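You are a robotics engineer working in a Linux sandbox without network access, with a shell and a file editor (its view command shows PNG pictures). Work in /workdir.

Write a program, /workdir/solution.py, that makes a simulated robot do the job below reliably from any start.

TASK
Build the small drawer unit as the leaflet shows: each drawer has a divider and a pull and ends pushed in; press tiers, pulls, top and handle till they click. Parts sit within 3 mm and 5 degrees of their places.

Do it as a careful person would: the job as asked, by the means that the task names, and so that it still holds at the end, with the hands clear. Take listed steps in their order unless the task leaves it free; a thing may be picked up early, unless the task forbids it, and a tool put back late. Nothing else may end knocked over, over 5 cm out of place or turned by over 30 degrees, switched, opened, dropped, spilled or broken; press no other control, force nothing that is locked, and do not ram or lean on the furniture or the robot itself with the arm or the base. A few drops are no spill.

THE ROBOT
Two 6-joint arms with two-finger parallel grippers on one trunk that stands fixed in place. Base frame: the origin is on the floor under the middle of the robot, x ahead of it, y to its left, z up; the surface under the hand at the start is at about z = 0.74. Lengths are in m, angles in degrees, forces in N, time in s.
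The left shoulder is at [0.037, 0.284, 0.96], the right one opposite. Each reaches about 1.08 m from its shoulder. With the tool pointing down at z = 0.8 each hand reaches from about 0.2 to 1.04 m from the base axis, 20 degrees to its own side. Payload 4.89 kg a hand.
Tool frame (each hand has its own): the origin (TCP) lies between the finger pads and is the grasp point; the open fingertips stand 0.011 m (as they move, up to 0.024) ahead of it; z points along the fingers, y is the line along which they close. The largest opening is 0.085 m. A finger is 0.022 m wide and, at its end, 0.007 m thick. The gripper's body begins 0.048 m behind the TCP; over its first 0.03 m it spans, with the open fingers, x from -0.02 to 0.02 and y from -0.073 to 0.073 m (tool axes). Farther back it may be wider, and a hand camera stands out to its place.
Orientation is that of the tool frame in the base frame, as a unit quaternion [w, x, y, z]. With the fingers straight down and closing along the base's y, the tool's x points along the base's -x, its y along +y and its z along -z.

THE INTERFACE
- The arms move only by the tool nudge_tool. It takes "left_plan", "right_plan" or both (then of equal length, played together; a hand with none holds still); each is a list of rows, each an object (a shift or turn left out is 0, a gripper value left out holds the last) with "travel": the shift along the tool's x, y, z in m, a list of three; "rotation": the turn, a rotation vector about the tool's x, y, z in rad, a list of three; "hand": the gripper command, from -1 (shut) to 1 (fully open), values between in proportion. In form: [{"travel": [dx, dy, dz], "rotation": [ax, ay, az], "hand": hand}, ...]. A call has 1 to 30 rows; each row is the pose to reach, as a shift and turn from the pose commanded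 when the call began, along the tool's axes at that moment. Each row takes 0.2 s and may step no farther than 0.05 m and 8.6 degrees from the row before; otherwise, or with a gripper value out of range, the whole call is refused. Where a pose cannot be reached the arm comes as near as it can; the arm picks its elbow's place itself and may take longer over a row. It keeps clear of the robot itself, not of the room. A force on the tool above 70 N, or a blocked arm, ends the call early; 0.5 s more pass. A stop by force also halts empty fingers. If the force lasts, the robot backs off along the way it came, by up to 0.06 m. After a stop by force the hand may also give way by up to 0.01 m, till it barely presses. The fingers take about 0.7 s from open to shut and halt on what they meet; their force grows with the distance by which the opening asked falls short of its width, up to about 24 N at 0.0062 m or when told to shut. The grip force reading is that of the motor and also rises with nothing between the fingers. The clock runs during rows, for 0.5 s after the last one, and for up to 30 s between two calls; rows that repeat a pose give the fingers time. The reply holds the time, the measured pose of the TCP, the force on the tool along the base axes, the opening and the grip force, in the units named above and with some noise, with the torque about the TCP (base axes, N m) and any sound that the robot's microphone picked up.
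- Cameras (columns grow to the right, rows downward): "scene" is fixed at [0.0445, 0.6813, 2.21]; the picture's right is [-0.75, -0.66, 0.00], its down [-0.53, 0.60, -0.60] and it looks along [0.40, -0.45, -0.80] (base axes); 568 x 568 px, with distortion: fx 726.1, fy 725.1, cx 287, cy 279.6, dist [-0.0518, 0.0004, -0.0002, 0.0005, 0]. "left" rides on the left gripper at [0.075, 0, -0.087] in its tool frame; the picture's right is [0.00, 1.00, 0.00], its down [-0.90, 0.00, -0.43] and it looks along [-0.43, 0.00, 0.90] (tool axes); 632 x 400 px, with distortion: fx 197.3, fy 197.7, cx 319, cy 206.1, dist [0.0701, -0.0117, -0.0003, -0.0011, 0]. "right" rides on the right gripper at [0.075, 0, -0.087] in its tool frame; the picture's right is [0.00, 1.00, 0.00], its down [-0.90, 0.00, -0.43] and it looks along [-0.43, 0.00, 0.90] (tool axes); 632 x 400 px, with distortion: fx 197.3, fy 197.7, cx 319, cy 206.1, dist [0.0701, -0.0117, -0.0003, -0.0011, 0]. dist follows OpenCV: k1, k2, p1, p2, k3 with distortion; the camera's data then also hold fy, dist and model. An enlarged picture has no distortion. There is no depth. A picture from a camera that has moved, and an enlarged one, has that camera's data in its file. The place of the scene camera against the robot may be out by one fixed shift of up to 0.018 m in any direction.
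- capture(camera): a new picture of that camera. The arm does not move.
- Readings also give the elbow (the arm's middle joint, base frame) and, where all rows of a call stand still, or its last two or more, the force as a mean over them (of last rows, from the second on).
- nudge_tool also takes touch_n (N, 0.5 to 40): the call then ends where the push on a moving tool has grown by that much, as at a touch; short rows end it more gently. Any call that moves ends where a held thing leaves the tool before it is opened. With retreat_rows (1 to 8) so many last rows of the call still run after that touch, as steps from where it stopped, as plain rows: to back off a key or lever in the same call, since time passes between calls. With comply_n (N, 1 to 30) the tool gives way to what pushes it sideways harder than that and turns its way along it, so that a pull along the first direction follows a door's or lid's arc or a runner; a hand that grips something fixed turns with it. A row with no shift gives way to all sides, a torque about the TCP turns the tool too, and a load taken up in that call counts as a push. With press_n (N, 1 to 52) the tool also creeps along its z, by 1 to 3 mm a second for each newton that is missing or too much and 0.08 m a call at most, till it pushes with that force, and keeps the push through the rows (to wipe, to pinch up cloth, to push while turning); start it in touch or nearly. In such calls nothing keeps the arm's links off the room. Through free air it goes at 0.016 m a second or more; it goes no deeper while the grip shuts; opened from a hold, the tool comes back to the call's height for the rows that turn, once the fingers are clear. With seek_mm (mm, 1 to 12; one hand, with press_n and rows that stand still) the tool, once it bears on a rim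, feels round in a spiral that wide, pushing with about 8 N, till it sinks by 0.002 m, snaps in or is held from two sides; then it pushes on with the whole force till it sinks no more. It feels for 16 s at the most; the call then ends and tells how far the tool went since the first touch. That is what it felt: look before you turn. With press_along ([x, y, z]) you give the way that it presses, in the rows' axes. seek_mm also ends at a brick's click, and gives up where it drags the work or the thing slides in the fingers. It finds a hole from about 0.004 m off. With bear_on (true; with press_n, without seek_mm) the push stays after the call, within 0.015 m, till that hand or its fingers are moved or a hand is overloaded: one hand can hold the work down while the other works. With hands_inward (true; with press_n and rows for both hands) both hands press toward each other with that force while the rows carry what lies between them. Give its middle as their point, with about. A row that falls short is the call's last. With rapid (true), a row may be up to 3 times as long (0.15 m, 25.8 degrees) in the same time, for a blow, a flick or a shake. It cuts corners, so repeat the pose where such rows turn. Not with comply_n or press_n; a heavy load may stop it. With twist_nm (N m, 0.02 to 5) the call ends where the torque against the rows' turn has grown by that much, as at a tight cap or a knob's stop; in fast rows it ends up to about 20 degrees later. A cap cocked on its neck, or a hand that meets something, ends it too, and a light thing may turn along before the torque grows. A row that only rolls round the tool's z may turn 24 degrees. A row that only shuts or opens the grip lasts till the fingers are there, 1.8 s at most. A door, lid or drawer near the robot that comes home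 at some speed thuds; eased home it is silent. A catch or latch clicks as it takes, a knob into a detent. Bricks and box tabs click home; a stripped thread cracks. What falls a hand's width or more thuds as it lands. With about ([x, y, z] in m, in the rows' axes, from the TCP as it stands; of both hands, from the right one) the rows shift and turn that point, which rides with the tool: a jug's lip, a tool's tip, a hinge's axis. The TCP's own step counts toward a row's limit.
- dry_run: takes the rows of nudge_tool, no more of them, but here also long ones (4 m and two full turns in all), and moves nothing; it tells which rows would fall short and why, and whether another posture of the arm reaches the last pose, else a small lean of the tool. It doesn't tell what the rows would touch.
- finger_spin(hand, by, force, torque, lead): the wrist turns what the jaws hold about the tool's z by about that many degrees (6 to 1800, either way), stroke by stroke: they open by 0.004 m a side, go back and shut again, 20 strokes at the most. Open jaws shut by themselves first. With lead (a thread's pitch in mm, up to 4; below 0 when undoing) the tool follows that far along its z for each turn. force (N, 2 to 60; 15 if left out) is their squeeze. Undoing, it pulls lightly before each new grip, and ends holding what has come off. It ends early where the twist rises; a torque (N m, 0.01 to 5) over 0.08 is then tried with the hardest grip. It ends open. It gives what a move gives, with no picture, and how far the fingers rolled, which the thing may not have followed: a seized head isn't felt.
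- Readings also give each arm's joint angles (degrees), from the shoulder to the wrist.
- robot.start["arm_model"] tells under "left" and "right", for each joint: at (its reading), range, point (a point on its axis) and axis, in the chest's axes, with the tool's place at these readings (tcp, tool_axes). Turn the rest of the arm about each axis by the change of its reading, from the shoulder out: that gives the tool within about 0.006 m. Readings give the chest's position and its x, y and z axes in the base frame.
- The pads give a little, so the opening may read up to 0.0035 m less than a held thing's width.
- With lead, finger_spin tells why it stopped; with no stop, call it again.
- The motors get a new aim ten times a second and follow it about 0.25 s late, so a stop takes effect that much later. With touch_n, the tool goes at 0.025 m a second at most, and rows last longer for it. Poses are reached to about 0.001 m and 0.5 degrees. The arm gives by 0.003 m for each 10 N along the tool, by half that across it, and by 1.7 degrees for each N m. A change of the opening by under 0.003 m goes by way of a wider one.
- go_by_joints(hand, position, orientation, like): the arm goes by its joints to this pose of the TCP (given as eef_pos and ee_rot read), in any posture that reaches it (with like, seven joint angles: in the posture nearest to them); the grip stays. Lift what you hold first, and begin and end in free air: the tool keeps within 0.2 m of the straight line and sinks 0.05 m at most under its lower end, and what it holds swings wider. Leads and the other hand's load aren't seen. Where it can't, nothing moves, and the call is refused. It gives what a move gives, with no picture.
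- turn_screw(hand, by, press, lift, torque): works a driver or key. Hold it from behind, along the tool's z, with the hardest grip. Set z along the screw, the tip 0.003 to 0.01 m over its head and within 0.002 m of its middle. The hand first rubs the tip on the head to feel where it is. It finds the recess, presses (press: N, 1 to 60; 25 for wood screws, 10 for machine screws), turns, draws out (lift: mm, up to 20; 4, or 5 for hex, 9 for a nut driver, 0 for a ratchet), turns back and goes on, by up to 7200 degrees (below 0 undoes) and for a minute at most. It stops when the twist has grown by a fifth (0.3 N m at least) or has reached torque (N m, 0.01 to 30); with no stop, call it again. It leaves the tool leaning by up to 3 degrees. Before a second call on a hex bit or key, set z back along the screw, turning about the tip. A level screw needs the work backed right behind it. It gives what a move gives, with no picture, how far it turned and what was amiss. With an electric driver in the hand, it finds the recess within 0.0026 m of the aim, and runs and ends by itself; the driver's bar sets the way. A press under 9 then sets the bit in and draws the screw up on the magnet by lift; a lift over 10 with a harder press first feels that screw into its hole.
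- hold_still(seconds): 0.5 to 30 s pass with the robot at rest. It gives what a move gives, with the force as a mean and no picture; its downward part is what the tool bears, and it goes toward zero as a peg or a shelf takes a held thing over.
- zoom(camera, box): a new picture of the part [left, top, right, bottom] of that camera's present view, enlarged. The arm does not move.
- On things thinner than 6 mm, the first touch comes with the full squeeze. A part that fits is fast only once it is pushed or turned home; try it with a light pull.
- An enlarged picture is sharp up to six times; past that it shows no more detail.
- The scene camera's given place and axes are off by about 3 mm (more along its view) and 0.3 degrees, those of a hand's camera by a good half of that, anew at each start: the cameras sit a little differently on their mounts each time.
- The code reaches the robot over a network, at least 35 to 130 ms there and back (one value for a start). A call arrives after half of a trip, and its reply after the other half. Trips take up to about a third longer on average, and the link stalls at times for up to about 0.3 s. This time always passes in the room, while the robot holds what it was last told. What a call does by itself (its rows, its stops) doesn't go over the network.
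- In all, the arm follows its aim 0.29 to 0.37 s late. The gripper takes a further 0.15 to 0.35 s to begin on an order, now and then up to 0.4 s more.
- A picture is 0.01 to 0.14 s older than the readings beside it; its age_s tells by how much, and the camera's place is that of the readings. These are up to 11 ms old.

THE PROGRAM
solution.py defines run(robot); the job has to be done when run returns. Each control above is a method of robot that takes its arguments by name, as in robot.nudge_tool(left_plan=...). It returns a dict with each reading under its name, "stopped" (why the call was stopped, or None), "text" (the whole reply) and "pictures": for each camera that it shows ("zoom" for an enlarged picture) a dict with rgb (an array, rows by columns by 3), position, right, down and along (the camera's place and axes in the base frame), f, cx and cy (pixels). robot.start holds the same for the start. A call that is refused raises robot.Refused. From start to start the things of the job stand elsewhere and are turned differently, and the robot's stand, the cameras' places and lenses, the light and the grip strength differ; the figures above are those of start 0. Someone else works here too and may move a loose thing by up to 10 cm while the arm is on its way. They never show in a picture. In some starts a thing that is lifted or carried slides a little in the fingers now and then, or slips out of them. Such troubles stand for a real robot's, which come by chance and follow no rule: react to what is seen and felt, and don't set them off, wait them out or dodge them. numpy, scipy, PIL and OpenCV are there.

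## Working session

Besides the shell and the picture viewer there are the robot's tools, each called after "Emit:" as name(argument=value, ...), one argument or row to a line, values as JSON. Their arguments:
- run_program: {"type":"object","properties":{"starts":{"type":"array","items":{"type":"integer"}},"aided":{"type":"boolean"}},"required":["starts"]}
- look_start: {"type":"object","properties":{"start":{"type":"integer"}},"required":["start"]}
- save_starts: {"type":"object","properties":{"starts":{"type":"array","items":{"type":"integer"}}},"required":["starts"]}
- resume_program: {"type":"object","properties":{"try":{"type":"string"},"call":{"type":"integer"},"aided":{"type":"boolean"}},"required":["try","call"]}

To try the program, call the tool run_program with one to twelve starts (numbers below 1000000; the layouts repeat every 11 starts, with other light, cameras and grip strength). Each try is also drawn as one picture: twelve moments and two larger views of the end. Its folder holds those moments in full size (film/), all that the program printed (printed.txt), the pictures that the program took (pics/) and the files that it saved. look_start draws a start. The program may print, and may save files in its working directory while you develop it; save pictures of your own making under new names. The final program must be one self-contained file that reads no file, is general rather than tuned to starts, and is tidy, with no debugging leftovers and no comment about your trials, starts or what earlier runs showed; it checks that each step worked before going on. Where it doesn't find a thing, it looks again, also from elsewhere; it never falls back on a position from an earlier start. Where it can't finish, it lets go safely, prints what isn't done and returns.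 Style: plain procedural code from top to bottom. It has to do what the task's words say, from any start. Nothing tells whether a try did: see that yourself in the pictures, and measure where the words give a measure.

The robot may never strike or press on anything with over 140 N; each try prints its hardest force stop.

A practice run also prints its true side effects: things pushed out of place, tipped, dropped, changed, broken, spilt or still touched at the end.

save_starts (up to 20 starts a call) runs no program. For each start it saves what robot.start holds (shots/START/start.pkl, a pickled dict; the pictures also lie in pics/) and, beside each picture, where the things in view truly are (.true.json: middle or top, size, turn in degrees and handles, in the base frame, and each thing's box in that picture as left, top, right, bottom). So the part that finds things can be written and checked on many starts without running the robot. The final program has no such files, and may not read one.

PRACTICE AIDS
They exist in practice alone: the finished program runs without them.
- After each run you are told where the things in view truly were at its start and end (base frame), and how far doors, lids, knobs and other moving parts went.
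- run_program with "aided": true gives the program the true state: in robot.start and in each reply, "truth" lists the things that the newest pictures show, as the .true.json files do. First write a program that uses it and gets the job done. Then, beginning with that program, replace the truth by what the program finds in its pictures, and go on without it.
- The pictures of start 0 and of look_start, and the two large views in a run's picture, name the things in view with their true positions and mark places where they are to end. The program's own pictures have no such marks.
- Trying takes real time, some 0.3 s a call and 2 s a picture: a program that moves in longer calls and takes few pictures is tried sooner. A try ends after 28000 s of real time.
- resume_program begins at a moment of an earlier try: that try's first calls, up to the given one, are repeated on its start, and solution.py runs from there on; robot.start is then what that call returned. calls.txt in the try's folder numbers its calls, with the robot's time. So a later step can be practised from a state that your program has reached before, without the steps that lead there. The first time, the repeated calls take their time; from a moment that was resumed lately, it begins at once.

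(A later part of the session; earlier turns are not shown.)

```bash
cd /workdir; cat dev/p1_base.py
```

```text
"""Builds the small drawer unit of the leaflet.

The parts are found by matching their edges in the hand cameras' pictures. The
grey tier is set where both arms reach it, and the other parts follow in the
leaflet's order. Poses are 4 x 4 matrices in the base frame; a part's own frame
lies at the middle of its underside, with its front toward -y.
"""
import functools

import cv2
import numpy as np
from scipy import ndimage
from scipy.optimize import least_squares
from scipy.spatial.transform import Rotation

MM = 0.001
HANDS = ("left", "right")
SIDE = {"left": 1.0, "right": -1.0}
OTHER = {"left": "right", "right": "left"}
UP = np.array([0.0, 0.0, 1.0])
DOWN = np.diag([-1.0, 1.0, -1.0])
FULL_OPENING = 0.085
AREA = (0.54, 1.24, -0.66, 0.54)
LEAST_SPARE = 0.004
MAP_STEP = 0.005
MAP_HEIGHT = 0.27
SYMMETRIC = ("divider", "tray", "handle")
CAMERA_AT = np.array([0.075, 0.0, -0.087])
CAMERA_AXES = np.array([[0, 1, 0], [-0.9026, 0, -0.4305], [-0.4305, 0, 0.9026]]).T

world = {}


# ---------------------------------------------------------------- geometry

def turn(axis, degrees):
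    return Rotation.from_rotvec(np.radians(degrees) * np.asarray(axis, float)).as_matrix()


def pose(position=(0, 0, 0), axes=np.eye(3)):
    result = np.eye(4)
    result[:3, :3] = axes
    result[:3, 3] = position
    return result


def upright(x, y, z, yaw):
    return pose((x, y, z), turn(UP, yaw))


def shifted(frame, shift):
    return pose(shift) @ frame


def inverse(frame):
    return pose(-frame[:3, :3].T @ frame[:3, 3], frame[:3, :3].T)


def carry(frame, points):
    return np.asarray(points) @ frame[:3, :3].T + frame[:3, 3]


def screw(step):
    """The pose that a shift and a rotation vector, six numbers in all, lead to."""
    return pose(step[:3], Rotation.from_rotvec(step[3:]).as_matrix())


def unscrew(frame):
    return np.r_[frame[:3, 3], Rotation.from_matrix(frame[:3, :3]).as_rotvec()]


def yaw_of(frame):
    return np.degrees(np.arctan2(frame[1, 0] - frame[0, 1], frame[0, 0] + frame[1, 1]))


def lean_of(frame):
    return np.degrees(np.arccos(np.clip(frame[2, 2], -1, 1)))


def wrapped(degrees):
    return (degrees + 180) % 360 - 180


def apart(first, second):
    """The distance and the angle in degrees between two poses."""
    step = unscrew(inverse(first) @ second)
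    return np.linalg.norm(step[:3]), np.degrees(np.linalg.norm(step[3:]))


def between(first, second, share):
    return first @ screw(share * unscrew(inverse(first) @ second))


def box_distance(points, boxes):
    """The distance of each point from the nearest box, below zero inside one."""
    out = np.maximum(boxes[None, :, 0::2] - points[:, None], points[:, None] - boxes[None, :, 1::2])
    return (np.linalg.norm(np.maximum(out, 0), axis=2) + np.minimum(out.max(2), 0)).min(1)


def box_edges(box):
    edges = []
    for axis in range(3):
        for a in (0, 1):
            for b in (0, 1):
                end = np.zeros((2, 3))
                end[:, axis] = box[2 * axis:2 * axis + 2]
                end[:, (axis + 1) % 3] = box[2 * ((axis + 1) % 3) + a]
                end[:, (axis + 2) % 3] = box[2 * ((axis + 2) % 3) + b]
                edges.append(end)
    return edges


def box_skin(boxes, step):
    """Points all over the faces of the boxes."""
    points = []
    for box in boxes:
        ticks = [np.linspace(low, high, int((high - low) / step) + 2) for low, high in box.reshape(3, 2)]
        grid = np.stack(np.meshgrid(*ticks, indexing="ij"), -1).reshape(-1, 3)
        points.append(grid[((grid == box[0::2]) | (grid == box[1::2])).any(1)])
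    return np.vstack(points)


# ------------------------------------------------------ shapes of the parts

def mirrored(boxes, axis):
    twins = np.array(boxes, float)
    twins[:, [2 * axis, 2 * axis + 1]] = -twins[:, [2 * axis + 1, 2 * axis]]
    return [tuple(box) for box in boxes] + [tuple(box) for box in twins]


def arc(x, y, z, radius, start=0, end=360):
    angles = np.radians(np.arange(start, end + 1, 22.5))
    points = np.c_[x + radius * np.cos(angles), y + radius * np.sin(angles), z + 0 * angles]
    return list(zip(points[:-1], points[1:]))


def make_shape(boxes, cores=(), lines=(), rods=(), step=2.0, keep=None):
    """Edge samples of a part, from measures in mm.

    boxes show their creases, cores only hide things, lines are further edges,
    and rods (x, y, low, high, radius) are upright cylinders with an outline.
    """
    solid = np.array(list(boxes) + list(cores), float)
    edges = [(edge, 0, True) for box in boxes for edge in box_edges(box)]
    edges += [(np.array(line, float), 0, False) for line in lines]
    edges += [(np.array([(x, y, low), (x, y, high)], float), side * radius, False)
              for x, y, low, high, radius in rods for side in (-1, 1)]
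    samples = []
    for (start, end), radius, crease in edges:
        length = np.linalg.norm(end - start)
        count = max(1, round(length / step))
        points = start + (end - start) * ((np.arange(count) + 0.5) / count)[:, None]
        along = (end - start) / length
        if crease:
            u, v = np.roll(along, 1), np.roll(along, 2)
            filled = sum(box_distance(points + 0.02 * (a * u + b * v), solid) < 0 for a in (-1, 1) for b in (-1, 1))
            points = points[filled % 2 == 1]
        samples += [np.r_[point, along, radius] for point in points if keep is None or keep(point)]
    samples = np.random.default_rng(0).permutation(np.unique(np.round(samples, 4), axis=0))
    low, high = solid[:, 0::2].min(0) * MM, solid[:, 1::2].max(0) * MM
    return {"points": samples[:, :3] * MM, "along": samples[:, 3:6], "radius": samples[:, 6] * MM,
            "boxes": solid * MM, "skin": box_skin(solid * MM, 0.011), "low": low, "high": high,
            "middle": (low + high) / 2, "corners": box_skin(np.c_[low, high].reshape(1, 6), 1.0)}


def make_shapes():
    pegs = [(x, y) for x in (-52, 52) for y in (-59, 59)]
    tier = make_shape(
        [(-46, 46, -65, 62, 0, 3), (-46, 46, 62, 65, 0, 44)]
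        + mirrored([(46, 49, -53, 53, 0, 44)] + mirrored([(46, 58, 53, 65, 0, 44)], 1), 0),
        cores=[(x - 2, x + 2, y - 2, y + 2, 44, 50) for x, y in pegs],
        rods=[(x, y, 44, 48, 2.9) for x, y in pegs])
    drawer = make_shape(
        [(-45, 45, -63, 63, 0, 2.4), (-42.6, 42.6, 60.6, 63, 2.4, 36), (-42.6, 42.6, -63, -60.6, 2.4, 26)]
        + mirrored([(42.6, 45, -63, 63, 2.4, 36), (12.3, 42.6, -63, -60.6, 26, 36),
                    (38.6, 42.6, 7.9, 10.3, 2.4, 35), (38.6, 42.6, 13.9, 16.3, 2.4, 35)], 0),
        keep=lambda point: abs(point[2] - 2.4) > 0.1)
    pull = make_shape(
        [(-15.9, 15.9, 9.5, 12, 0, 18), (-11.9, 11.9, 6.1, 9.5, 8, 18), (-15.9, 15.9, 3.6, 6.1, 0, 18)],
        cores=[(-6.3, 6.3, -7, 3.6, 0, 17.7), (-4.4, 4.4, -10.6, -7, 0, 17.7)],
        lines=[line for z in (0, 17.8) for line in
               [((-6.9, 3.6, z), (-6.5, -6.5, z)), ((6.9, 3.6, z), (6.5, -6.5, z)), ((-1, -12, z), (1, -12, z))]
               + arc(-1, -6.5, z, 5.5, 180, 270) + arc(1, -6.5, z, 5.5, 270, 360)],
        rods=[(x, -6.5, 0.5, 17, 5.5) for x in (-1, 1)], step=0.8)
    divider = make_shape([(-41.8, 41.8, -1.45, 1.45, 0, 30)], step=1.2)
    tray = make_shape(
        [(-46, 46, -62, 62, 0, 3)] + mirrored([(-46, 46, 62, 65, 0, 16)], 1)
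        + mirrored([(46, 49, -53, 53, 0, 16)] + mirrored([(46, 58, 53, 65, 0, 16)], 1), 0),
        cores=mirrored([(24, 36, -2.4, 2.4, 3, 13), (27.6, 32.4, -6, 6, 3, 13), (25.5, 34.5, -4.5, 4.5, 3, 13)], 0),
        lines=[line for x in (-30, 30) for radius in (6.55, 2.85) for line in arc(x, 0, 13.2, radius)],
        rods=[(x, 0, 4, 13, 6.5) for x in (-30, 30)])
    handle = make_shape(
        [(-35.7, 35.7, -5.3, 5.3, 33, 40.4)],
        cores=mirrored([(26.3, 33.7, -3.7, 3.7, 9, 33), (28.3, 31.7, -1.7, 1.7, 0, 9)], 0),
        rods=[rod for x in (-30, 30) for rod in ((x, 0, 9.5, 32, 5.5), (x, 0, 2, 9, 2.5))], step=1.2)
    rack = make_shape([(-40, 40, -20, 130, 0, 16)])
    return {"tier": tier, "drawer": drawer, "pull": pull, "divider": divider, "tray": tray, "handle": handle, "rack": rack}


SHAPES = make_shapes()


def widened(shape, border):
    return shape["corners"] + border * np.sign(shape["corners"] - shape["middle"])


def tip_ahead(opening):
    """How far the fingertips stand ahead of the TCP."""
    return 0.0243 + 0.057 * (np.cos(np.arcsin(opening / 0.114 - 0.096)) - 1)


def gripper_boxes(opening):
    half, tip = opening / 2 / MM, tip_ahead(opening) / MM
    fingers = [(-8, 8, half, half + 7, tip - 5, tip), (-11, 11, half, half + 7, tip - 38, tip - 5),
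               (-8, 8, half + 7, half + 14, tip - 40, tip - 7), (-14, 14, half, half + 32, tip - 56, tip - 39),
               (-20, 20, half / 2, 48 + half * 0.6, -66, tip - 56)]
    body = [(-20, 20, -64 - half / 4, 64 + half / 4, -100, -66), (-22, 22, -32, 32, -66, -48), (-40, 40, -42, 42, -150, -70),
            (-66, -40, -22, 22, -135, -85), (60, 104, -22, 22, -128, -84)]
    return np.array(mirrored(fingers, 1) + body, float) * MM


# ------------------------------------------------------ what rests on what

def new_part(name, kind, colour):
    """A part of the job. It is placed once it belongs to the unit, and fast once it has clicked onto its base."""
    part = {"name": name, "kind": kind, "colour": colour, "shape": SHAPES[kind],
            "pose": None, "base": None, "placed": False, "fast": False}
    world["parts"].append(part)
    return part


def named(name):
    return next(part for part in world["parts"] if part["name"] == name)


def mounted_on(base):
    return [part for part in world["parts"] if part["base"] is base]


def holder_of(part):
    return next((hand for hand in HANDS if world["held"][hand] is part), None)


def centre_of(part):
    return carry(part["pose"], part["shape"]["middle"])


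def put(part, place):
    """Notes where a part is, or None if that isn't known; what rests on it goes along."""
    part["pose"] = place
    for rider in mounted_on(part):
        put(rider, None if place is None else place @ rider["seat"])


def mount(part, base, seat):
    part.update(base=base, seat=seat)
    put(part, None if base["pose"] is None else base["pose"] @ seat)


def with_riders(part, place, only_fast=False):
    """Copies of a part and of what rests on it, as they would stand with the part at that place."""
    return [dict(part, pose=place)] + [copy for rider in mounted_on(part) if rider["fast"] or not only_fast
                                       for copy in with_riders(rider, place @ rider["seat"], only_fast)]


def others_than(*parts):
    return [other for other in world["parts"] if other["pose"] is not None
            and all(other["name"] != part["name"] for part in parts if part is not None)]


# ---------------------------------------------------------------- the arms

def measure_arm(model, chest):
    """Link lengths of an arm, from the robot's own description."""
    point, axis = np.array(model["point"]), np.array(model["axis"])
    normal = axis[1]
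    wrist = point[5] + axis[5] * ((point[6] - point[5]) @ axis[5])

    def length(vector):
        return np.linalg.norm(vector - normal * (vector @ normal))

    return {"base": np.r_[point[0, :2], point[1, 2]] + chest, "aside": (wrist - point[0]) @ normal,
            "upper": length(point[3] - point[1]), "fore": length(point[4] - point[3]),
            "link": length(wrist - point[4]), "hand": np.linalg.norm(wrist - model["tcp"])}


def posture(hand, tool):
    """The reach left over at one or many tool poses, the wrist's roll in degrees, and the arm's joints."""
    arm = world["arms"][hand]
    wrist = tool[..., :3, 3] - arm["hand"] * tool[..., :3, 2]
    x, y = wrist[..., 0] - arm["base"][0], wrist[..., 1] - arm["base"][1]
    azimuth = np.arctan2(y, x) - np.arcsin(arm["aside"] / np.maximum(np.hypot(x, y), 0.2))
    normal = np.stack([-np.sin(azimuth), np.cos(azimuth), 0 * azimuth], -1)
    link = np.cross(tool[..., :3, 2], normal)
    link /= np.linalg.norm(link, axis=-1, keepdims=True)
    knuckle = wrist - arm["link"] * link
    span = knuckle - arm["aside"] * normal - arm["base"]
    stretch = np.linalg.norm(span, axis=-1, keepdims=True)
    roll = np.degrees(np.arctan2((link * tool[..., :3, 1]).sum(-1), -(link * tool[..., :3, 0]).sum(-1)))
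    forward = np.minimum(arm["upper"], (stretch ** 2 + arm["upper"] ** 2 - arm["fore"] ** 2) / (2 * stretch))
    elbow = arm["base"] + (span * forward + np.cross(span, normal) * np.sqrt(arm["upper"] ** 2 - forward ** 2)) / stretch
    joints = [elbow, arm["base"] + span, knuckle, wrist, wrist + 0.1 * tool[..., :3, 2]]
    return arm["upper"] + arm["fore"] - stretch[..., 0], roll, joints


def tool_at(hand):
    w, x, y, z = world["reply"][hand + "_ee_rot"]
    return pose(world["reply"][hand + "_eef_pos"], Rotation.from_quat([x, y, z, w]).as_matrix())


def opening_of(hand):
    return float(np.clip(world["reply"][hand + "_opening"], 0, FULL_OPENING))


def force_on(hand):
    reply = world["reply"]
    return np.array(reply.get(hand + "_mean force", reply[hand + "_force"]))


def listen(reply):
    world["clicks"] += any(sound in reply["text"].partition("heard:")[2] for sound in ("snap", "click"))


def note(reply):
    world["reply"] = reply
    for hand, part in world["held"].items():
        if part is not None:
            part["pose"] = tool_at(hand) @ part["grip"]
    listen(reply)


def play(paths, opening=None, **options):
    """Takes each hand through its list of poses, one a row. Returns why it stopped early, or None.

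    Rows count from the commanded pose, which is not reported: it is kept as the
    hand's aim and drawn toward the readings by as much as it is in doubt.
    """
    count = max(len(path) for path in paths.values())
    count += count > 1 and not options
    paths = {hand: list(path) + [path[-1]] * (count - len(path)) for hand, path in paths.items()}
    done = 0
    while done < count:
        size = 1
        while size < min(30, count - done) and all(
                apart(world["aim"][hand], path[done + size])[1] < 170 for hand, path in paths.items()):
            size += 1
        plans = {}
        for hand, path in paths.items():
            steps = [unscrew(inverse(world["aim"][hand]) @ tool) for tool in path[done:done + size]]
            plans[hand + "_plan"] = [{"travel": step[:3].tolist(), "rotation": step[3:].tolist()} for step in steps]
            if opening is not None:
                plans[hand + "_plan"][0]["hand"] = float(2 * opening / FULL_OPENING - 1)
        note(world["robot"].nudge_tool(**plans, **options))
        stopped = world["reply"]["stopped"]
        astray = [hand for hand, path in paths.items()
                  if not follow_aim(hand, [world["aim"][hand]] + path[done:done + size], stopped, options)]
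        if stopped or astray:
            return stopped or "the arm fell short"
        done += size
    return None


def follow_aim(hand, path, stopped, options):
    """Updates a hand's aim after a call. Returns whether the aim is still known."""
    tool = tool_at(hand)
    aim = path[-1]
    if stopped and "lies on the row's line" in stopped:
        dense = [between(a, b, share) for a, b in zip(path, path[1:]) for share in np.linspace(0, 1, 9)]
        aim = min(dense, key=lambda point: np.linalg.norm(point[:3, 3] - tool[:3, 3]))
        stopped = None
    distance, angle = apart(aim, tool)
    loaded = np.linalg.norm(force_on(hand)) > 2.5
    if stopped or distance > (0.03 if loaded else 0.007) or angle > 3:
        world["aim"][hand], world["doubt"][hand] = tool, (2 * MM) ** 2
        return False
    if apart(path[0], aim)[0] > MM and not loaded and not (options and world["reply"]["stopped"]):
        last_step = max(apart(a, b)[0] for a, b in zip(path[-3:], path[-3:][1:]))
        doubt = world["doubt"][hand] + (0.15 * MM + 0.002 * apart(path[0], aim)[0]) ** 2
        trust = doubt / (doubt + (0.55 * MM + 0.05 * last_step) ** 2)
        aim, world["doubt"][hand] = between(aim, tool, trust), (1 - trust) * doubt
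    world["aim"][hand] = aim
    return True


def straight(start, goal, step=0.04, degrees=7.5):
    distance, angle = apart(start, goal)
    count = int(max(np.ceil(distance / step), np.ceil(angle / degrees), 1))
    return [between(start, goal, (k + 1) / count) for k in range(count)]


def go(hand, goal, step=0.04, **options):
    return play({hand: straight(world["aim"][hand], goal, step)}, **options)


def set_fingers(hand, opening):
    return play({hand: [world["aim"][hand]]}, opening=opening)


def tool_axes(yaw, tilt=0.0):
    """Fingers down, turned by yaw and then tipped away from the camera's side by tilt."""
    return turn(UP, yaw) @ turn((0, -1, 0), tilt) @ DOWN


def viewing_pose(point, yaw, tilt, distance):
    axes = tool_axes(yaw, tilt)
    return pose(point - axes @ (CAMERA_AT + distance * CAMERA_AXES[:, 2]), axes)


def begin(robot):
    world.clear()
    start = robot.start
    world.update(robot=robot, reply=start, clicks=0, table=0.74, parts=[], held=dict.fromkeys(HANDS),
                 tint={}, rng=np.random.default_rng(0))
    world["arms"] = {hand: measure_arm(start["arm_model"][hand], np.array(start["chest position"])) for hand in HANDS}
    world["aim"] = {hand: tool_at(hand) for hand in HANDS}
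    world["doubt"] = dict.fromkeys(HANDS, (0.4 * MM) ** 2)
    world["mount"] = {hand: np.zeros(6) for hand in HANDS}
    world["lens"] = {hand: start["pictures"][hand] for hand in HANDS}
```

```bash
cd /workdir; cat dev/p2_see.py
```

```text
# ---------------------------------------------------------------- pictures

# Logarithms of red over green and of blue over green, less those of the table.
TINTS = {"table": (0.0, 0.0), "plain": (0.13, -0.1), "purple": (0.3, 0.5), "yellow": (0.34, -1.15),
         "teal": (-0.7, -0.14), "wood": (0.45, -0.6), "leaf": (-0.25, -0.9)}


def snap(hand, box):
    """An enlarged picture, with the state of the robot when it was taken."""
    reply = world["robot"].zoom(camera=hand, box=[int(round(side)) for side in box])
    listen(reply)
    return dict(reply["pictures"]["zoom"], hand=hand, tools={each: tool_at(each) for each in HANDS})


def camera_of(picture):
    return picture["tools"][picture["hand"]] @ pose(CAMERA_AT, CAMERA_AXES) @ screw(world["mount"][picture["hand"]])


def pixels(picture, points):
    seen = carry(inverse(camera_of(picture)), points)
    return seen[..., :2] / np.maximum(seen[..., 2:], MM) * picture["f"] + (picture["cx"], picture["cy"])


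def in_frame(picture, spots):
    return ((spots > 2) & (spots < np.array(picture["rgb"].shape[1::-1]) - 3)).all(-1)


def sample(image, spots):
    spots = np.clip(spots, -9, 9999).astype(np.float32)
    return cv2.remap(image, spots[..., 0], spots[..., 1], cv2.INTER_LINEAR, borderMode=cv2.BORDER_REPLICATE)


def shades(picture):
    if "shades" not in picture:
        picture["shades"] = np.log(cv2.GaussianBlur(picture["rgb"].astype(np.float32), (0, 0), 0.7) + 12)
    return picture["shades"]


def tints(picture):
    """Two colour ratios and the brightness of each pixel."""
    red, green, blue = cv2.split(np.log(cv2.GaussianBlur(picture["rgb"].astype(np.float32), (0, 0), 1.3) + 4))
    return np.dstack([red - green, blue - green, (red + green + blue) / 3])


def learn_table_tint(pictures):
    ground = table_grid(0.01, 0)[8:45, 15:95]
    for hand in HANDS:
        values = np.vstack([sample(tints(picture), pixels(picture, ground))[in_frame(picture, pixels(picture, ground))]
                            for picture in pictures if picture["hand"] == hand])
        counts, reds, blues = np.histogram2d(values[:, 0], values[:, 1], np.arange(-0.5, 0.5, 0.01))
        red, blue = np.unravel_index(ndimage.gaussian_filter(counts, 2).argmax(), counts.shape)
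        world["tint"][hand] = np.median(values[np.hypot(values[:, 0] - reds[red], values[:, 1] - blues[blue]) < 0.04], 0)


def colour_mask(picture, colour):
    if "masks" not in picture:
        values = tints(picture) - world["tint"][picture["hand"]].astype(np.float32)
        nearest = np.argmin([np.hypot(values[..., 0] - a, values[..., 1] - b) for a, b in TINTS.values()], axis=0)
        masks = {name: nearest == index for index, name in enumerate(TINTS)}
        black = masks["table"] & (values[..., 2] < -1.15)
        masks["table"] &= ~black
        light = values[..., 2] - cv2.blur(values[..., 2] * masks["table"], (99, 99)) / (
            cv2.blur(masks["table"].astype(np.float32), (99, 99)) + 0.02)
        masks["grey"] = black | masks["plain"] & (light < 0.15)
        masks["white"] = masks["plain"] & (light > -0.4)
        masks["yellow"] |= masks["wood"]
        masks["wood"] |= masks["grey"]
        picture["masks"] = masks
    return picture["masks"][colour].astype(np.float32)


def table_grid(step, height):
    x, y = np.meshgrid(np.arange(AREA[0], AREA[1], step), np.arange(AREA[2], AREA[3], step), indexing="ij")
    return np.dstack([x, y, np.full_like(x, world["table"] + height)])


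# ------------------------------------------------------------ fitting edges

def behind(points, eye, frame, boxes, grow):
    """Which points the boxes hide from the eye."""
    local = carry(inverse(frame), points).astype(np.float32)
    ray = carry(inverse(frame), eye).astype(np.float32) - local
    ray = 1 / np.where(np.abs(ray) < 1e-9, 1e-9, ray)
    first, last = np.zeros((len(boxes), len(points)), np.float32), np.ones((len(boxes), len(points)), np.float32)
    for axis in range(3):
        low = (boxes[:, 2 * axis, None] - grow - local[:, axis]) * ray[:, axis]
        high = (boxes[:, 2 * axis + 1, None] + grow - local[:, axis]) * ray[:, axis]
        first, last = np.maximum(first, np.minimum(low, high)), np.minimum(last, np.maximum(low, high))
    return (first < last).any(0)


def in_view(points, picture, parts, move):
    """Which points of the parts, moved so, a picture should show."""
    eye = camera_of(picture)[:3, 3]
    clear = in_frame(picture, pixels(picture, points))
    covers = [(move @ part["pose"], part["shape"]["boxes"], -0.06 * MM) for part in parts]
    covers += [(picture["tools"][holder_of(other)] @ other["grip"] if holder_of(other) else other["pose"],
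                other["shape"]["boxes"], -0.06 * MM) for other in others_than(*parts)]
    covers += [(picture["tools"][hand], gripper_boxes(opening_of(hand))[:-1], 0.7 * MM) for hand in HANDS]
    for frame, boxes, grow in covers:
        if not clear.any():
            break
        ray = eye - points[clear]
        share = np.clip(((frame[:3, 3] - points[clear]) * ray).sum(1) / (ray * ray).sum(1), 0, 1)
        if np.linalg.norm(points[clear] + share[:, None] * ray - frame[:3, 3], axis=1).min() < 0.16:
            clear[clear] = ~behind(points[clear], eye, frame, boxes, grow)
    return clear


def edge_samples(parts, move, picture, stride):
    """Edge points that a picture should show, their pixels, and the direction across the edge there."""
    eye = camera_of(picture)[:3, 3]
    points = np.vstack([carry(move @ part["pose"], part["shape"]["points"][::stride]) for part in parts])
    along = np.vstack([part["shape"]["along"][::stride] @ (move @ part["pose"])[:3, :3].T for part in parts])
    aside = np.cross(along, points - eye)
    width = np.linalg.norm(aside, axis=1) + 1e-9
    points += aside * (np.concatenate([part["shape"]["radius"][::stride] for part in parts]) / width)[:, None]
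    keep = (width > 0.3 * np.linalg.norm(points - eye, axis=1)) & in_view(points, picture, parts, move)
    points, spots = points[keep], pixels(picture, points[keep])
    tangent = pixels(picture, points + MM * along[keep]) - spots
    return points, spots, tangent[:, ::-1] * (1, -1) / (np.linalg.norm(tangent, axis=1, keepdims=True) + 1e-9)


def edge_peaks(picture, spots, across, reach):
    """The strength, 0 to 1, and the exact place of the edges met on a line through each spot."""
    steps = np.arange(-reach - 2, reach + 3)
    line = spots[:, None] + steps[None, :, None] * across[:, None]
    values = sum(sample(shades(picture), line + side * (across[:, None, ::-1] * (1, -1))) for side in (-1.5, 0, 1.5))
    slope = np.linalg.norm(values[:, 2:] - values[:, :-2], axis=2) / 3
    before, here, after = slope[:, :-2], slope[:, 1:-1], slope[:, 2:]
    strength = ((here > before) & (here >= after)) * here ** 3 / (here ** 3 + 0.075 ** 3)
    return strength, steps[2:-2] + np.clip(0.5 * (before - after) / (before - 2 * here + after - 1e-9), -0.5, 0.5)


def search_weights(slopes, strength, weights, spread):
    """Draws samples, ever closer together, for the move that lays most edge points on edges."""
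    reach = strength.shape[1] // 2
    mean, root = np.zeros(len(weights)), spread * np.eye(len(weights))
    for _ in range(6):
        blur = max(0.8, 0.22 * np.sqrt(((slopes @ root) ** 2).sum(1).mean()))
        smooth = np.minimum(ndimage.gaussian_filter1d(strength, blur, axis=1) * 2.5 * blur, 1)
        smooth[:, [0, -1]] = smooth.mean(1, keepdims=True)
        tries = mean + world["rng"].standard_normal((300, len(weights))) @ root.T
        columns = np.clip(tries @ slopes.T + reach + 0.5, 0, 2 * reach).astype(int)
        score = smooth[np.arange(len(slopes)), columns].mean(1) - 0.003 * ((weights + tries) ** 2).sum(1)
        best = tries[np.argsort(-score)[:24]]
        mean = best[:12].mean(0)
        root = np.linalg.cholesky(np.atleast_2d(np.cov(best.T)) + 0.08 * root @ root.T)
    return weights + mean


def settle_weights(slopes, strength, places, weights):
    """Least squares on the nearest edges. Returns the weights, and each point's edge and agreement."""
    step, rows = np.zeros(len(weights)), np.arange(len(slopes))
    for width in (1.5, 1.2, 1.0, 0.8, 0.8):
        pull = strength * np.exp(-0.5 * ((places - (slopes @ step)[:, None]) / width) ** 2)
        nearest = pull.argmax(1)
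        trust = 0.4 * pull[rows, nearest, None] * slopes
        step = np.linalg.solve(trust.T @ slopes + np.eye(len(weights)), trust.T @ places[rows, nearest] - weights)
    return weights + step, places[rows, nearest], pull[rows, nearest]


def colour_share(parts, move, pictures):
    found = []
    for picture in pictures:
        for part in parts:
            points = carry(move @ part["pose"], part["shape"]["skin"])
            points = points[in_view(points, picture, parts, move)]
            if len(points):
                mask = cv2.dilate(colour_mask(picture, part["colour"]), np.ones((3, 3), np.uint8))
                found += list(sample(mask, pixels(picture, points)[None])[0])
    return float(np.mean(found)) if found else 0.0


def fit(parts, pictures, frame, spread, rough=False):
    """Moves the parts as one, by about spread (mm and degrees along frame's axes), onto their edges.

    Returns the move, the share of edge points that were met, the share of the
    right colour, and the pairs of points and pixels for each picture.
    """
    modes = np.diag(np.r_[np.array(spread[:3]) * MM, np.radians(spread[3:])])[:, np.flatnonzero(spread)]
    weights = np.zeros(modes.shape[1])
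    failure = {"move": np.eye(4), "edges": 0.0, "colour": 0.0, "quality": 0.0, "pairs": []}

    def move_by(values):
        return frame @ screw(modes @ values) @ inverse(frame)

    for search, stride in ((1.0, 5), (0, 3)) if rough else ((1.0, 3), (0.2, 2), (0, 1), (0, 1)):
        move = move_by(weights)
        nudges = [move_by(weights + 0.01 * unit) @ inverse(move) for unit in np.eye(len(weights))]
        seen = [(picture,) + edge_samples(parts, move, picture, stride) for picture in pictures]
        seen = [each for each in seen if len(each[1]) > 3]
        if sum(len(each[1]) for each in seen) * stride < 40:
            return failure
        slopes = np.vstack([np.array([100 * ((pixels(picture, carry(nudge, points)) - spots) * across).sum(1)
                                      for nudge in nudges]).T for picture, points, spots, across in seen])
        reach = int(min(90, 4 + 2.6 * search * np.sqrt((slopes ** 2).sum(1).mean())))
        peaks = [edge_peaks(picture, spots, across, reach) for picture, _, spots, across in seen]
        strength, places = (np.vstack(each) for each in zip(*peaks))
        if search:
            weights = search_weights(slopes, strength, weights, search)
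        else:
            weights, found, agreement = settle_weights(slopes, strength, places, weights)
    ends = np.cumsum([len(each[1]) for each in seen])[:-1]
    pairs = [(picture, carry(inverse(move), points)[met], (spots + offsets[:, None] * across)[met], across[met])
             for (picture, points, spots, across), offsets, met
             in zip(seen, np.split(found, ends), np.split(agreement > 0.35, ends))]
    move = move_by(weights)
    edges, colour = float(agreement.mean()), colour_share(parts, move, pictures)
    return {"move": move, "edges": edges, "colour": colour, "quality": edges * colour ** 2, "pairs": pairs}


def fit_standing(parts, pictures, shift, swing, rough=False):
    """A fit of parts that can only have slid and turned on what they stand on."""
    return fit(parts, pictures, pose(centre_of(parts[0])), (shift, shift, 0, 0, 0, swing), rough)


def is_sound(result):
    return result["edges"] > 0.42 and result["colour"] > 0.35


def follow(part, pictures):
    """Follows a standing part, and first its base, to where the pictures show it. Returns whether they do."""
    while part["fast"]:
        part = part["base"]
    if part["base"] is not None:
        follow(part["base"], pictures)
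    group = with_riders(part, part["pose"], only_fast=True)
    result = fit_standing(group, pictures, 1.5, 1.2)
    if result["edges"] < 0.52:
        result = max(result, fit_standing(group, pictures, 7, 6), key=lambda each: each["edges"])
    if is_sound(result):
        put(part, result["move"] @ part["pose"])
        if part["base"] is not None:
            part["seat"] = inverse(part["base"]["pose"]) @ part["pose"]
    return is_sound(result)


# ------------------------------------------------------------ finding parts

def colour_map(pictures, colour, height, step):
    """How surely each place on a level above the table shows a colour."""
    ground = table_grid(step, height)
    total, count = 0, 0
    for picture in pictures:
        spots = pixels(picture, ground)
        inside = in_frame(picture, spots)
        total, count = total + inside * sample(colour_mask(picture, colour), spots), count + inside
    return (total / np.maximum(count, 1)).astype(np.float32) ** 2


def map_value(field, points, *levels):
    """What a map of the table, one cell each MAP_STEP, holds under the points."""
    cells = np.round((points[..., :2] - (AREA[0], AREA[2])) / MAP_STEP).astype(int)
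    return field[(np.clip(cells[..., 0], 0, field.shape[0] - 1), np.clip(cells[..., 1], 0, field.shape[1] - 1), *levels)]


def table_margin(points):
    return map_value(world["margin"], points)


def outline_table(pictures):
    """Maps how far each place lies inside the table's edges."""
    bare = (colour_map(pictures, "table", 0, MAP_STEP) > 0.2).astype(np.uint8)
    top = np.zeros_like(bare)
    cv2.fillConvexPoly(top, cv2.convexHull(cv2.findNonZero(cv2.morphologyEx(bare, cv2.MORPH_OPEN, np.ones((5, 5))))), 1)
    world["margin"] = MAP_STEP * (ndimage.distance_transform_edt(top) - ndimage.distance_transform_edt(1 - top))


def map_obstacles(pictures):
    """Maps the room left around all that is neither table nor part, level by level."""
    masks = []
    for picture in pictures:
        mask = colour_mask(picture, "table")
        for part in others_than(*world["held"].values()):
            corners = carry(part["pose"], widened(part["shape"], 0.004))
            cv2.fillConvexPoly(mask, cv2.convexHull(np.round(pixels(picture, corners)).astype(np.int32)), 1.0)
        masks.append(cv2.erode(cv2.morphologyEx(cv2.medianBlur(mask, 5), cv2.MORPH_OPEN, np.ones((9, 9))), np.ones((3, 3))))
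    filled, levels = world["margin"] > 0.012, []
    for height in np.arange(0, MAP_HEIGHT, MAP_STEP):
        ground = table_grid(MAP_STEP, height)
        for picture, mask in zip(pictures, masks):
            spots = pixels(picture, ground)
            filled = filled & ~(in_frame(picture, spots) & (sample(mask, spots) > 0.5))
        filled = ndimage.binary_opening(filled, np.ones((2, 2)))
        levels.append(filled)
    world["room"] = MAP_STEP * ndimage.distance_transform_edt(~np.dstack(levels)).astype(np.float32)


def resting_pose(shape, axes, level):
    """The pose in which a part with these axes stands on a level, its middle over the origin."""
    middle = axes @ shape["middle"]
    return pose((-middle[0], -middle[1], level - (shape["corners"] @ axes[2]).min()), axes)


def proposals(part, pictures, axes, level, near, count):
    """Poses at which the part's widest section covers its colour best."""
    step = 0.002 if part["kind"] in ("pull", "divider", "handle") else 0.004
    rest = resting_pose(part["shape"], axes, level)
    ticks = np.arange(-0.1, 0.1001, step) if step > 0.003 else np.arange(-0.056, 0.0561, step)
    plane = np.stack(np.meshgrid(ticks, ticks, [0.0], indexing="ij"), -1).reshape(-1, 3)
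    heights = carry(rest, part["shape"]["boxes"].reshape(-1, 3, 2).mean(2))[:, 2]
    sections = [box_distance(carry(inverse(rest), plane + z * UP), part["shape"]["boxes"]) < step / 2 for z in heights]
    widest = int(np.argmax(np.sum(sections, axis=1)))
    section = sections[widest].reshape(len(ticks), -1).astype(np.float32)
    ring = cv2.dilate(section, np.ones((7, 7), np.uint8)) - cv2.dilate(section, np.ones((3, 3), np.uint8))
    kernel = section / section.sum() - 0.5 * ring / ring.sum()
    colours = colour_map(pictures, part["colour"], heights[widest] - world["table"], step)
    ground = table_grid(step, 0)
    allowed = np.linalg.norm(ground[..., :2] - near[0][:2], axis=2) < near[1]
    colours *= table_margin(ground) > -0.01
    allowed &= table_margin(ground) > 0
    for other in others_than(part):
        if other["kind"] != "rack" and not holder_of(other):
            corners = (carry(other["pose"], other["shape"]["corners"])[:, 1::-1] - ground[0, 0, 1::-1]) / step
            cv2.fillConvexPoly(colours, cv2.convexHull(np.round(corners).astype(np.int32)), 0.0)
    yaws = np.arange(0, 180 if part["kind"] in SYMMETRIC else 360, 10)
    pivot = (len(ticks) // 2,) * 2
    scores = np.array([allowed * cv2.filter2D(colours, -1, cv2.warpAffine(
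        kernel, cv2.getRotationMatrix2D(pivot, float(yaw), 1), kernel.shape), borderType=cv2.BORDER_CONSTANT) for yaw in yaws])
    found = []
    while len(found) < count and scores.max() > 0.3:
        k, i, j = np.unravel_index(scores.argmax(), scores.shape)
        found.append(upright(*ground[i, j, :2], 0, yaws[k]) @ rest)
        scores[np.arange(k - 3, k + 4) % len(yaws), max(0, i - 8):i + 9, max(0, j - 8):j + 9] = 0
    return found


def best_pose(part, pictures, poses):
    """Of the given poses, each fitted, the one that suits the pictures best, and its quality."""
    def fitted(place, shift, swing, rough):
        result = fit_standing(with_riders(part, place), pictures, shift, swing, rough)
        return result["move"] @ place, result["quality"]

    if not poses:
        return None, 0.0
    swing = 15 if part["kind"] == "pull" else 6
    ranked = sorted((fitted(place, 5, swing, True) for place in poses), key=lambda each: -each[1])
    best = ranked[0][0]
    rivals = [place for place, _ in ranked[:3]]
    if part["kind"] in ("tier", "drawer", "rack"):
        centre = carry(best, part["shape"]["middle"])
        rivals.append(pose(centre, turn(UP, 180)) @ pose(-centre) @ best)
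    return max((fitted(place, 2, 3, False) for place in rivals), key=lambda each: each[1])


def look(hand, parts, border=0.012):
    """An enlarged picture of the parts, where they are thought to be."""
    lens, tool = world["lens"][hand], tool_at(hand)
    corners = np.vstack([carry(part["pose"], widened(part["shape"], border)) for part in parts])
    seen = carry(inverse(tool @ pose(CAMERA_AT, CAMERA_AXES)), corners)
    spots = seen[:, :2] / np.maximum(seen[:, 2:], 0.02) * lens["f"] + (lens["cx"], lens["cy"])
    whole = np.array(lens["rgb"].shape[1::-1])
    low, high = np.clip(spots.min(0), 0, whole), np.clip(spots.max(0), 0, whole)
    size = whole * np.clip(((high - low) / whole).max(), 0.2, 1)
    corner = np.clip((low + high - size) / 2, 0, whole - size)
    return snap(hand, np.r_[corner, corner + size])


def calibrate(pictures):
    """Finds how the cameras really sit on the hands, and the table's height, from parts seen from many sides."""
    parts = [part for part in world["parts"] if part["kind"] in ("tier", "drawer", "tray") and part["pose"] is not None]
    units = np.r_[[2 * MM] * 3, [np.radians(0.2)] * 3]

    def moves(values):
        world["mount"] = {hand: units * values[6 * k:6 * k + 6] for k, hand in enumerate(HANDS)}
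        return [pose(centre_of(part) + MM * np.r_[x, y, values[12]], turn(UP, yaw)) @ pose(-centre_of(part))
                for part, (x, y, yaw) in zip(parts, values[13:].reshape(-1, 3))]

    def misfit(values, pairs):
        tried = moves(values)
        return np.concatenate([values[:12], 0.1 * values[12:]] + [
            ((pixels(picture, carry(tried[index], points[::3])) - spots[::3]) * across[::3]).sum(1)
            for index, (picture, points, spots, across) in pairs])

    for shift in (3.0, 1.0):
        pairs = []
        for index, part in enumerate(parts):
            for picture in pictures:
                result = fit_standing([part], [picture], shift, shift / 3)
                if result["edges"] > 0.4 and len(result["pairs"][0][1]) > 150:
                    pairs.append((index, result["pairs"][0]))
        guess = np.r_[world["mount"]["left"] / units, world["mount"]["right"] / units, np.zeros(1 + 3 * len(parts))]
        values = least_squares(misfit, guess, loss="soft_l1", f_scale=0.4, max_nfev=12, args=(pairs,)).x
        for part, move in zip(parts, moves(values)):
            part["pose"] = move @ part["pose"]
        world["table"] += values[12] * MM
```

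```bash
cd /workdir; cat dev/p3_move.py dev/p4_find.py
```

```text
# ------------------------------------------------------------ keeping clear

@functools.lru_cache(maxsize=None)
def gripper_skin(millimetres):
    """Points on the gripper at an opening, and the extra room that each of them needs."""
    boxes = gripper_boxes(millimetres * MM)
    is_tip = np.isin(np.arange(len(boxes)), (0, 1, 2, 5, 6, 7))
    tips, rest = box_skin(boxes[is_tip], 0.006), box_skin(boxes[~is_tip], 0.016)
    return np.vstack([tips, rest]), np.r_[np.zeros(len(tips)), np.full(len(rest), 0.005)]


def gap_to_parts(points, parts, within=0.03):
    gaps = np.full(len(points), within)
    for part in parts:
        local = carry(inverse(part["pose"]), points)
        near = ((local > part["shape"]["low"] - within) & (local < part["shape"]["high"] + within)).all(1)
        if near.any():
            gaps[near] = np.minimum(gaps[near], box_distance(local[near], part["shape"]["boxes"]))
    return gaps


def gap_to_room(points):
    """The distance from what stands on the table and is no part."""
    heights = points[:, 2] - world["table"]
    levels = np.clip(heights / MAP_STEP, 0, world["room"].shape[2] - 1).astype(int)
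    return np.hypot(map_value(world["room"], points, levels), np.maximum(0, heights - MAP_HEIGHT)) - 0.008


def arm_balls(hand, tool):
    """The arm and its hand as balls: their middles and radii."""
    joints = posture(hand, tool)[2]
    links = [np.linspace(a, b, count) for a, b, count in zip(joints, joints[1:], (8, 3, 3, 3))]
    radii = np.r_[[0.05] * 8, [0.06] * 6, [0.045] * 3, 0.075, 0.035, 0.04]
    return np.vstack(links + [carry(tool, [(0, 0, -0.07), (0, 0, -0.005), (0.082, 0, -0.106)])]), radii


def clearance(tool, opening, parts, load=None):
    """How near the hand, its wrist and its load come to the table, the room and the given parts."""
    points, extra = gripper_skin(round(opening / MM))
    if load is not None:
        points = np.vstack([points, carry(load["grip"], load["shape"]["skin"])])
        extra = np.r_[extra, np.zeros(len(points) - len(extra))]
    points = carry(tool, points)
    gaps = np.minimum(np.minimum(points[:, 2] - world["table"], gap_to_room(points)), gap_to_parts(points, parts))
    wrist = carry(tool, [(0, 0, -0.16), (0, 0, -0.2), (0, 0, -0.25)])
    return min((gaps - extra).min(), gap_to_room(wrist).min() - 0.05, gap_to_parts(wrist, parts, 0.1).min() - 0.05)


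def gap_between_arms(hand, tool, other_tool):
    balls = []
    for each, frame in ((hand, tool), (OTHER[hand], other_tool)):
        middles, radii = arm_balls(each, frame)
        load = world["held"][each]
        if load is not None:
            skin = carry(frame @ load["grip"], load["shape"]["skin"][::7])
            middles, radii = np.vstack([middles, skin]), np.r_[radii, np.full(len(skin), 0.01)]
        balls.append((middles, radii))
    (first, first_radii), (second, second_radii) = balls
    return (np.linalg.norm(first[:, None] - second, axis=2) - first_radii[:, None] - second_radii).min()


def strain(hand, tool):
    """A cost that rises toward the arm's limits, and is endless beyond them."""
    spare, roll, _ = posture(hand, tool)
    cost = np.maximum(0, 0.04 - spare) / 0.02 + np.maximum(0, np.abs(roll) - 100) / 100
    return np.where((spare < LEAST_SPARE) | (spare > 0.5) | (np.abs(roll) > 165), np.inf, cost)


# ------------------------------------------------------------------ routes

def lean_and_yaw(tool):
    """A tool's turn as a lean, a rotation vector that is level, after a yaw."""
    axis = np.cross(-UP, tool[:3, 2])
    lean = axis / (np.linalg.norm(axis) + 1e-12) * np.arccos(np.clip(-tool[2, 2], -1, 1))
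    return lean, yaw_of(Rotation.from_rotvec(-lean).as_matrix() @ tool[:3, :3] @ DOWN)


def swing(hand, start, goal):
    """Rows along a straight line, with the wrist rolling the way that keeps it inside its range."""
    (start_lean, start_yaw), (goal_lean, goal_yaw) = lean_and_yaw(start), lean_and_yaw(goal)
    options = []
    for yaw in wrapped(goal_yaw - start_yaw) + np.array([0, -360, 360]):
        angle = np.hypot(yaw, np.degrees(np.linalg.norm(goal_lean - start_lean)))
        count = int(max(np.ceil(apart(start, goal)[0] / 0.04), np.ceil(angle / 7.5), 1))
        path = [pose(start[:3, 3] + share * (goal[:3, 3] - start[:3, 3]),
                     Rotation.from_rotvec(start_lean + share * (goal_lean - start_lean)).as_matrix()
                     @ tool_axes(start_yaw + share * yaw)) for share in np.arange(1, count + 1) / count]
        options.append((np.abs(np.diff([posture(hand, tool)[1] for tool in [start] + path])).max() > 180, abs(yaw), path))
        if not options[-1][0]:
            break
    return min(options, key=lambda option: option[:2])[2]


def within_reach(hand, tool):
    out = np.r_[tool[:2, 3] - world["arms"][hand]["base"][:2], 0]
    return shifted(tool, out / np.linalg.norm(out) * min(0, 1.1 * (posture(hand, tool)[0] - 0.9 * LEAST_SPARE)))


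def route(hand, goal, opening):
    """The lowest path up, across and down to the goal that keeps clear of everything, or None."""
    start, load = world["aim"][hand], world["held"][hand]
    parts = others_than(load)
    needs = [min(0.012, clearance(end, opening, parts, load) - 0.002) for end in (start, goal)]
    lowest = min(start[2, 3], goal[2, 3])
    for height in (lowest, *(max(start[2, 3], goal[2, 3]) + np.array([0, 0.025, 0.05, 0.08, 0.12, 0.17, 0.23]))):
        tops = [within_reach(hand, shifted(end, max(0, height - end[2, 3]) * UP)) for end in (start, goal)]
        legs = [straight(start, tops[0]), [within_reach(hand, tool) for tool in swing(hand, *tops)], straight(tops[1], goal)]
        path, last = [], start
        for tool in sum(legs, []):
            if apart(last, tool)[0] > 0.2 * MM or apart(last, tool)[1] > 0.05:
                path += straight(last, tool, 0.048, 8.3)
                last = tool
        checks = [start] + path
        checks = checks[1:] + [between(a, b, 0.5) for a, b in zip(checks, checks[1:])]
        if all(clearance(tool, opening, parts, load) >= min(
                need + 0.3 * np.linalg.norm((tool - end)[:2, 3]) + 0.002 * max(0, apart(tool, end)[1] - 2)
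                for need, end in zip(needs + [0.012], (start, goal, tool))) for tool in checks):
            return path[:-1] + [between(([start] + path)[-2], goal, 0.8), goal] if path else [goal]
    return None


def resting_tool(hand):
    return pose((0.6, 0.4 * SIDE[hand], world["table"] + 0.32), tool_axes(0))


def travel(hand, goal, opening=None):
    """Takes a hand to a pose in free air; the other hand gives way first if it has to."""
    other = OTHER[hand]
    path = route(hand, goal, max(opening_of(hand), opening or 0))
    if path is None:
        raise RuntimeError("no free way for the %s hand" % hand)
    if min(gap_between_arms(hand, tool, world["aim"][other]) for tool in path) < 0.03:
        retreat = route(other, resting_tool(other), opening_of(other))
        if retreat is None or play({other: retreat}):
            raise RuntimeError("the %s hand could not give way" % other)
    stopped = play({hand: path}, opening)
    if stopped:
        raise RuntimeError("the %s hand was stopped on its way: %s" % (hand, stopped))


def watch(hand, parts, distance=0.32):
    """Takes a hand's camera to where it sees the parts well, clear of the other hand."""
    point = np.mean([centre_of(part) for part in parts], axis=0)
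    other = OTHER[hand]
    lens = {"hand": hand, "f": 200.0, "cx": 316, "cy": 200, "rgb": np.zeros((400, 632))}
    options = []
    for tilt in (25, 0):
        for yaw in range(0, 360, 30):
            tool = viewing_pose(point, yaw, tilt, distance)
            if (np.isinf(strain(hand, tool)) or gap_between_arms(hand, tool, world["aim"][other]) < 0.05
                    or clearance(tool, opening_of(hand), others_than()) < 0.015):
                continue
            view = dict(lens, tools={hand: tool, other: tool_at(other)})
            shares = [len(edge_samples([part], np.eye(4), view, 4)[0]) * 4 / len(part["shape"]["points"]) for part in parts]
            shift, angle = apart(world["aim"][hand], tool)
            options.append((0.3 * shift + 0.001 * angle + 0.2 * strain(hand, tool) - 0.004 * tilt
                            - 0.3 * np.log(np.array(shares) + 0.02).mean(), tool))
    if options:
        travel(hand, min(options, key=lambda option: option[0])[1])
    return bool(options)


# ------------------------------------------------------------------ grasps

def pinch_sites(kind):
    """Where fingertips may close on an upright part: their middle in mm, the axis they close along, the width, a cost."""
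    sites = {
        "tier": [((side * 47.5, y, 18), 0, 3, abs(y) / 30) for side in (-1, 1) for y in (4, -16, 24)]
        + [((x, 63.5, 18), 1, 3, 0.3 + abs(x) / 30) for x in (0, -20, 20)],
        "drawer": [((x, -61.8, 7), 1, 2.4, abs(x) / 30) for x in (0, -24, 24)]
        + [((x, 61.8, 10), 1, 2.4, 1 + abs(x) / 30) for x in (0, -20, 20)]
        + [((side * 43.8, y, 10), 0, 2.4, abs(y) / 30) for side in (-1, 1) for y in (-10, -30, 34)],
        "pull": [((0, 0, 3), 1, 24, 0), ((0, -9.5, 3), 0, 13.3, 2), ((0, 7, 3), 0, 31.8, 1)],
        "divider": [((x, 0, 14), 1, 2.9, abs(x) / 15) for x in (0, -12, 12, -22, 22)],
        "tray": [((x, side * 63.5, 5), 1, 3, abs(x) / 30) for side in (-1, 1) for x in (0, -20, 20)]
        + [((side * 47.5, y, 5), 0, 3, abs(y) / 40) for side in (-1, 1) for y in (-22, 22)],
        "handle": [((x, 0, 27), 1, 10.6, abs(x) / 15) for x in (0, -12, 12)] + [((0, 0, 26), 0, 71.4, 1.5)]}
    return sites[kind]


@functools.lru_cache(maxsize=None)
def grasps_of(kind):
    """The tool poses, in the part's frame, at which the fingers fit round a pinch site."""
    grasps = []
    for point, axis, width, cost in pinch_sites(kind):
        opening = min(FULL_OPENING, (width + 11) * MM)
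        for yaw in (0, 180):
            for tilt in range(-60, 61, 5):
                axes = tool_axes(yaw + (90 if axis == 0 else 0), tilt)
                tip = np.array(point) * MM + UP * 0.009 * abs(np.sin(np.radians(tilt)))
                tool = pose(tip - axes[:, 2] * tip_ahead(width * MM), axes)
                points, extra = gripper_skin(round(opening / MM))
                if (box_distance(carry(tool, points), SHAPES[kind]["boxes"]) - extra / 2).min() > 0.0012:
                    grasps.append({"tool": tool, "width": width * MM, "opening": opening, "tilt": abs(tilt),
                                   "cost": cost + abs(tilt) / 12})
    return grasps


def lifted(part, place, tool):
    """The tool straight above, with its fingertips over the part at that place and over all loose parts."""
    top = max(carry(place, part["shape"]["corners"])[:, 2].max() + 0.012, world["table"] + 0.068)
    return shifted(tool, UP * max(0.02, top - carry(tool, gripper_skin(20)[0])[:, 2].min()))


def fingers_fit(part, place, grasp, parts):
    """Whether the open hand gets down to its grasp on a part at that place, and up again."""
    tool = place @ grasp["tool"]
    top = lifted(part, place, tool)
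    return all(clearance(between(tool, top, share), grasp["opening"], parts) > 0.0018 for share in (0, 0.3, 0.6, 1))


def plan_move(part, places, steepest=60, on_the_way=np.eye(4), extra=0.0):
    """The best hand, grasp and place for taking a part to one of the places, or None."""
    hands, grasps = HANDS, [grasp for grasp in grasps_of(part["kind"]) if grasp["tilt"] <= steepest]
    if holder_of(part):
        hands, grasps = [holder_of(part)], [dict(part["grasp"], tool=inverse(part["grip"]))]
    tools = np.array([grasp["tool"] for grasp in grasps])
    picks, puts = part["pose"] @ tools, np.array(places)[:, None] @ tools
    hovers = (np.array(places) @ on_the_way)[:, None] @ tools
    swings = np.arccos(np.clip(((picks[..., :3, :3] * puts[..., :3, :3]).sum((-1, -2)) - 1) / 2, -1, 1))
    costs = np.array([np.array([grasp["cost"] for grasp in grasps]) + np.reshape(extra, (-1, 1)) + swings / 7
                      + np.maximum(strain(hand, picks), strain(hand, shifted(picks, 0.07 * UP)))
                      + np.maximum(strain(hand, puts), strain(hand, shifted(hovers, 0.06 * UP)))
                      + 2 * np.maximum(0, -SIDE[hand] * picks[:, 1, 3]) for hand in hands])
    parts, can_pick, tests = others_than(part), {}, 0
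    for index in np.argsort(costs, axis=None):
        h, p, g = np.unravel_index(index, costs.shape)
        if np.isinf(costs[h, p, g]) or tests > 600:
            break
        if g not in can_pick:
            can_pick[g] = holder_of(part) or fingers_fit(part, part["pose"], grasps[g], parts)
        if can_pick[g]:
            tests += 1
            if all(fingers_fit(part, place, grasps[g], parts) for place in (places[p], places[p] @ on_the_way)):
                return {"hand": hands[h], "grasp": grasps[g], "place": places[p], "cost": costs[h, p, g]}
    return None
# -------------------------------------------------------------- the survey

# Stops of both hands: x, the left and the right y, height, yaw and tilt.
SURVEYS = (
    [(0.775, 0.36, -0.16, 0.28, 0, 0), (0.895, 0.36, -0.16, 0.28, 0, 15),
     (0.895, 0.1, -0.42, 0.28, 0, 15), (0.775, 0.1, -0.42, 0.28, 0, 0)],
    [(0.72, 0.05, -0.52, 0.27, -30, 0), (0.88, 0.2, -0.52, 0.27, 0, 20),
     (0.86, 0.24, -0.29, 0.27, -60, 0), (0.72, 0.24, -0.29, 0.27, 60, 0)])
CLOSE_VIEWS = [(0.76, 0.2, -0.26, 0.16, -115, 0), (0.78, 0.2, -0.26, 0.17, 0, 10), (0.76, 0.22, -0.28, 0.16, 115, 0)]


def list_parts():
    for colour in ("grey", "yellow", "purple"):
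        new_part(colour + " tier", "tier", colour)
    new_part("top tray", "tray", "white")
    for kind, colour in (("drawer", "white"), ("pull", "teal")):
        for number in (1, 2, 3):
            new_part("%s %d" % (kind, number), kind, colour)
    rack = new_part("rack", "rack", "wood")
    for slot in range(3):
        mount(new_part("divider %d" % (slot + 1), "divider", "grey"), rack, pose((0, 0.035 * slot, 0.006)))
    new_part("handle", "handle", "grey")


def overview(stops):
    """Both hands take a picture at each stop."""
    pictures = []
    for x, left_y, right_y, height, yaw, tilt in stops:
        paths = {hand: swing(hand, world["aim"][hand], pose((x, y, world["table"] + height), tool_axes(yaw * SIDE[hand], tilt)))
                 for hand, y in zip(HANDS, (left_y, right_y))}
        if play({hand: path + path[-1:] for hand, path in paths.items()}):
            raise RuntimeError("the hands were stopped during the survey")
        for hand in HANDS:
            lens = world["lens"][hand]
            pictures.append(snap(hand, (lens["cx"] - 190, 0, lens["cx"] + 190, 240)))
    return pictures


def find(part, pictures, last):
    """Looks for an upright part, with all that rests on it; last is where it was, or None."""
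    rack, anywhere = named("rack"), ((0.9, 0.0), 1.0)
    poses = [last] if last is not None and all(
        apart(last, other["pose"])[0] > 0.015 for other in others_than(part) if other["kind"] == part["kind"]) else []
    if part["placed"]:
        top = max((copy for copy in with_riders(part, np.eye(4)) if copy["kind"] in ("tier", "drawer", "tray")),
                  key=lambda copy: copy["pose"][2, 3])
        poses += [place @ inverse(top["pose"]) for place in
                  proposals(top, pictures, np.eye(3), world["table"] + top["pose"][2, 3], (last[:3, 3], 0.15), 8)]
    elif part["kind"] == "handle" and rack["pose"] is not None:
        holes = rack["pose"] @ pose((0, 0.107, 0.007))
        poses += [holes] + proposals(part, pictures, np.eye(3), world["table"] + 0.016, (holes[:3, 3], 0.06), 8)
    else:
        poses += proposals(part, pictures, np.eye(3), world["table"], anywhere, 12)
    place, quality = best_pose(part, pictures, poses)
    if quality > 0.2:
        put(part, place)


def survey():
    """Finds every part anew, looking from more places if one is missing."""
    loose = [part for part in mounted_on(None) if not holder_of(part)]
    last = {part["name"]: part["pose"] for part in loose}
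    pictures = []
    for stops in SURVEYS:
        pictures += overview(stops)
        if not world["tint"]:
            learn_table_tint(pictures)
            outline_table(pictures)
        for part in loose:
            put(part, None)
        for part in loose:
            find(part, pictures, last[part["name"]])
        if all(part["pose"] is not None for part in loose):
            break
    for part in loose:
        if part["pose"] is None and part["placed"]:
            put(part, last[part["name"]])
    return pictures
```

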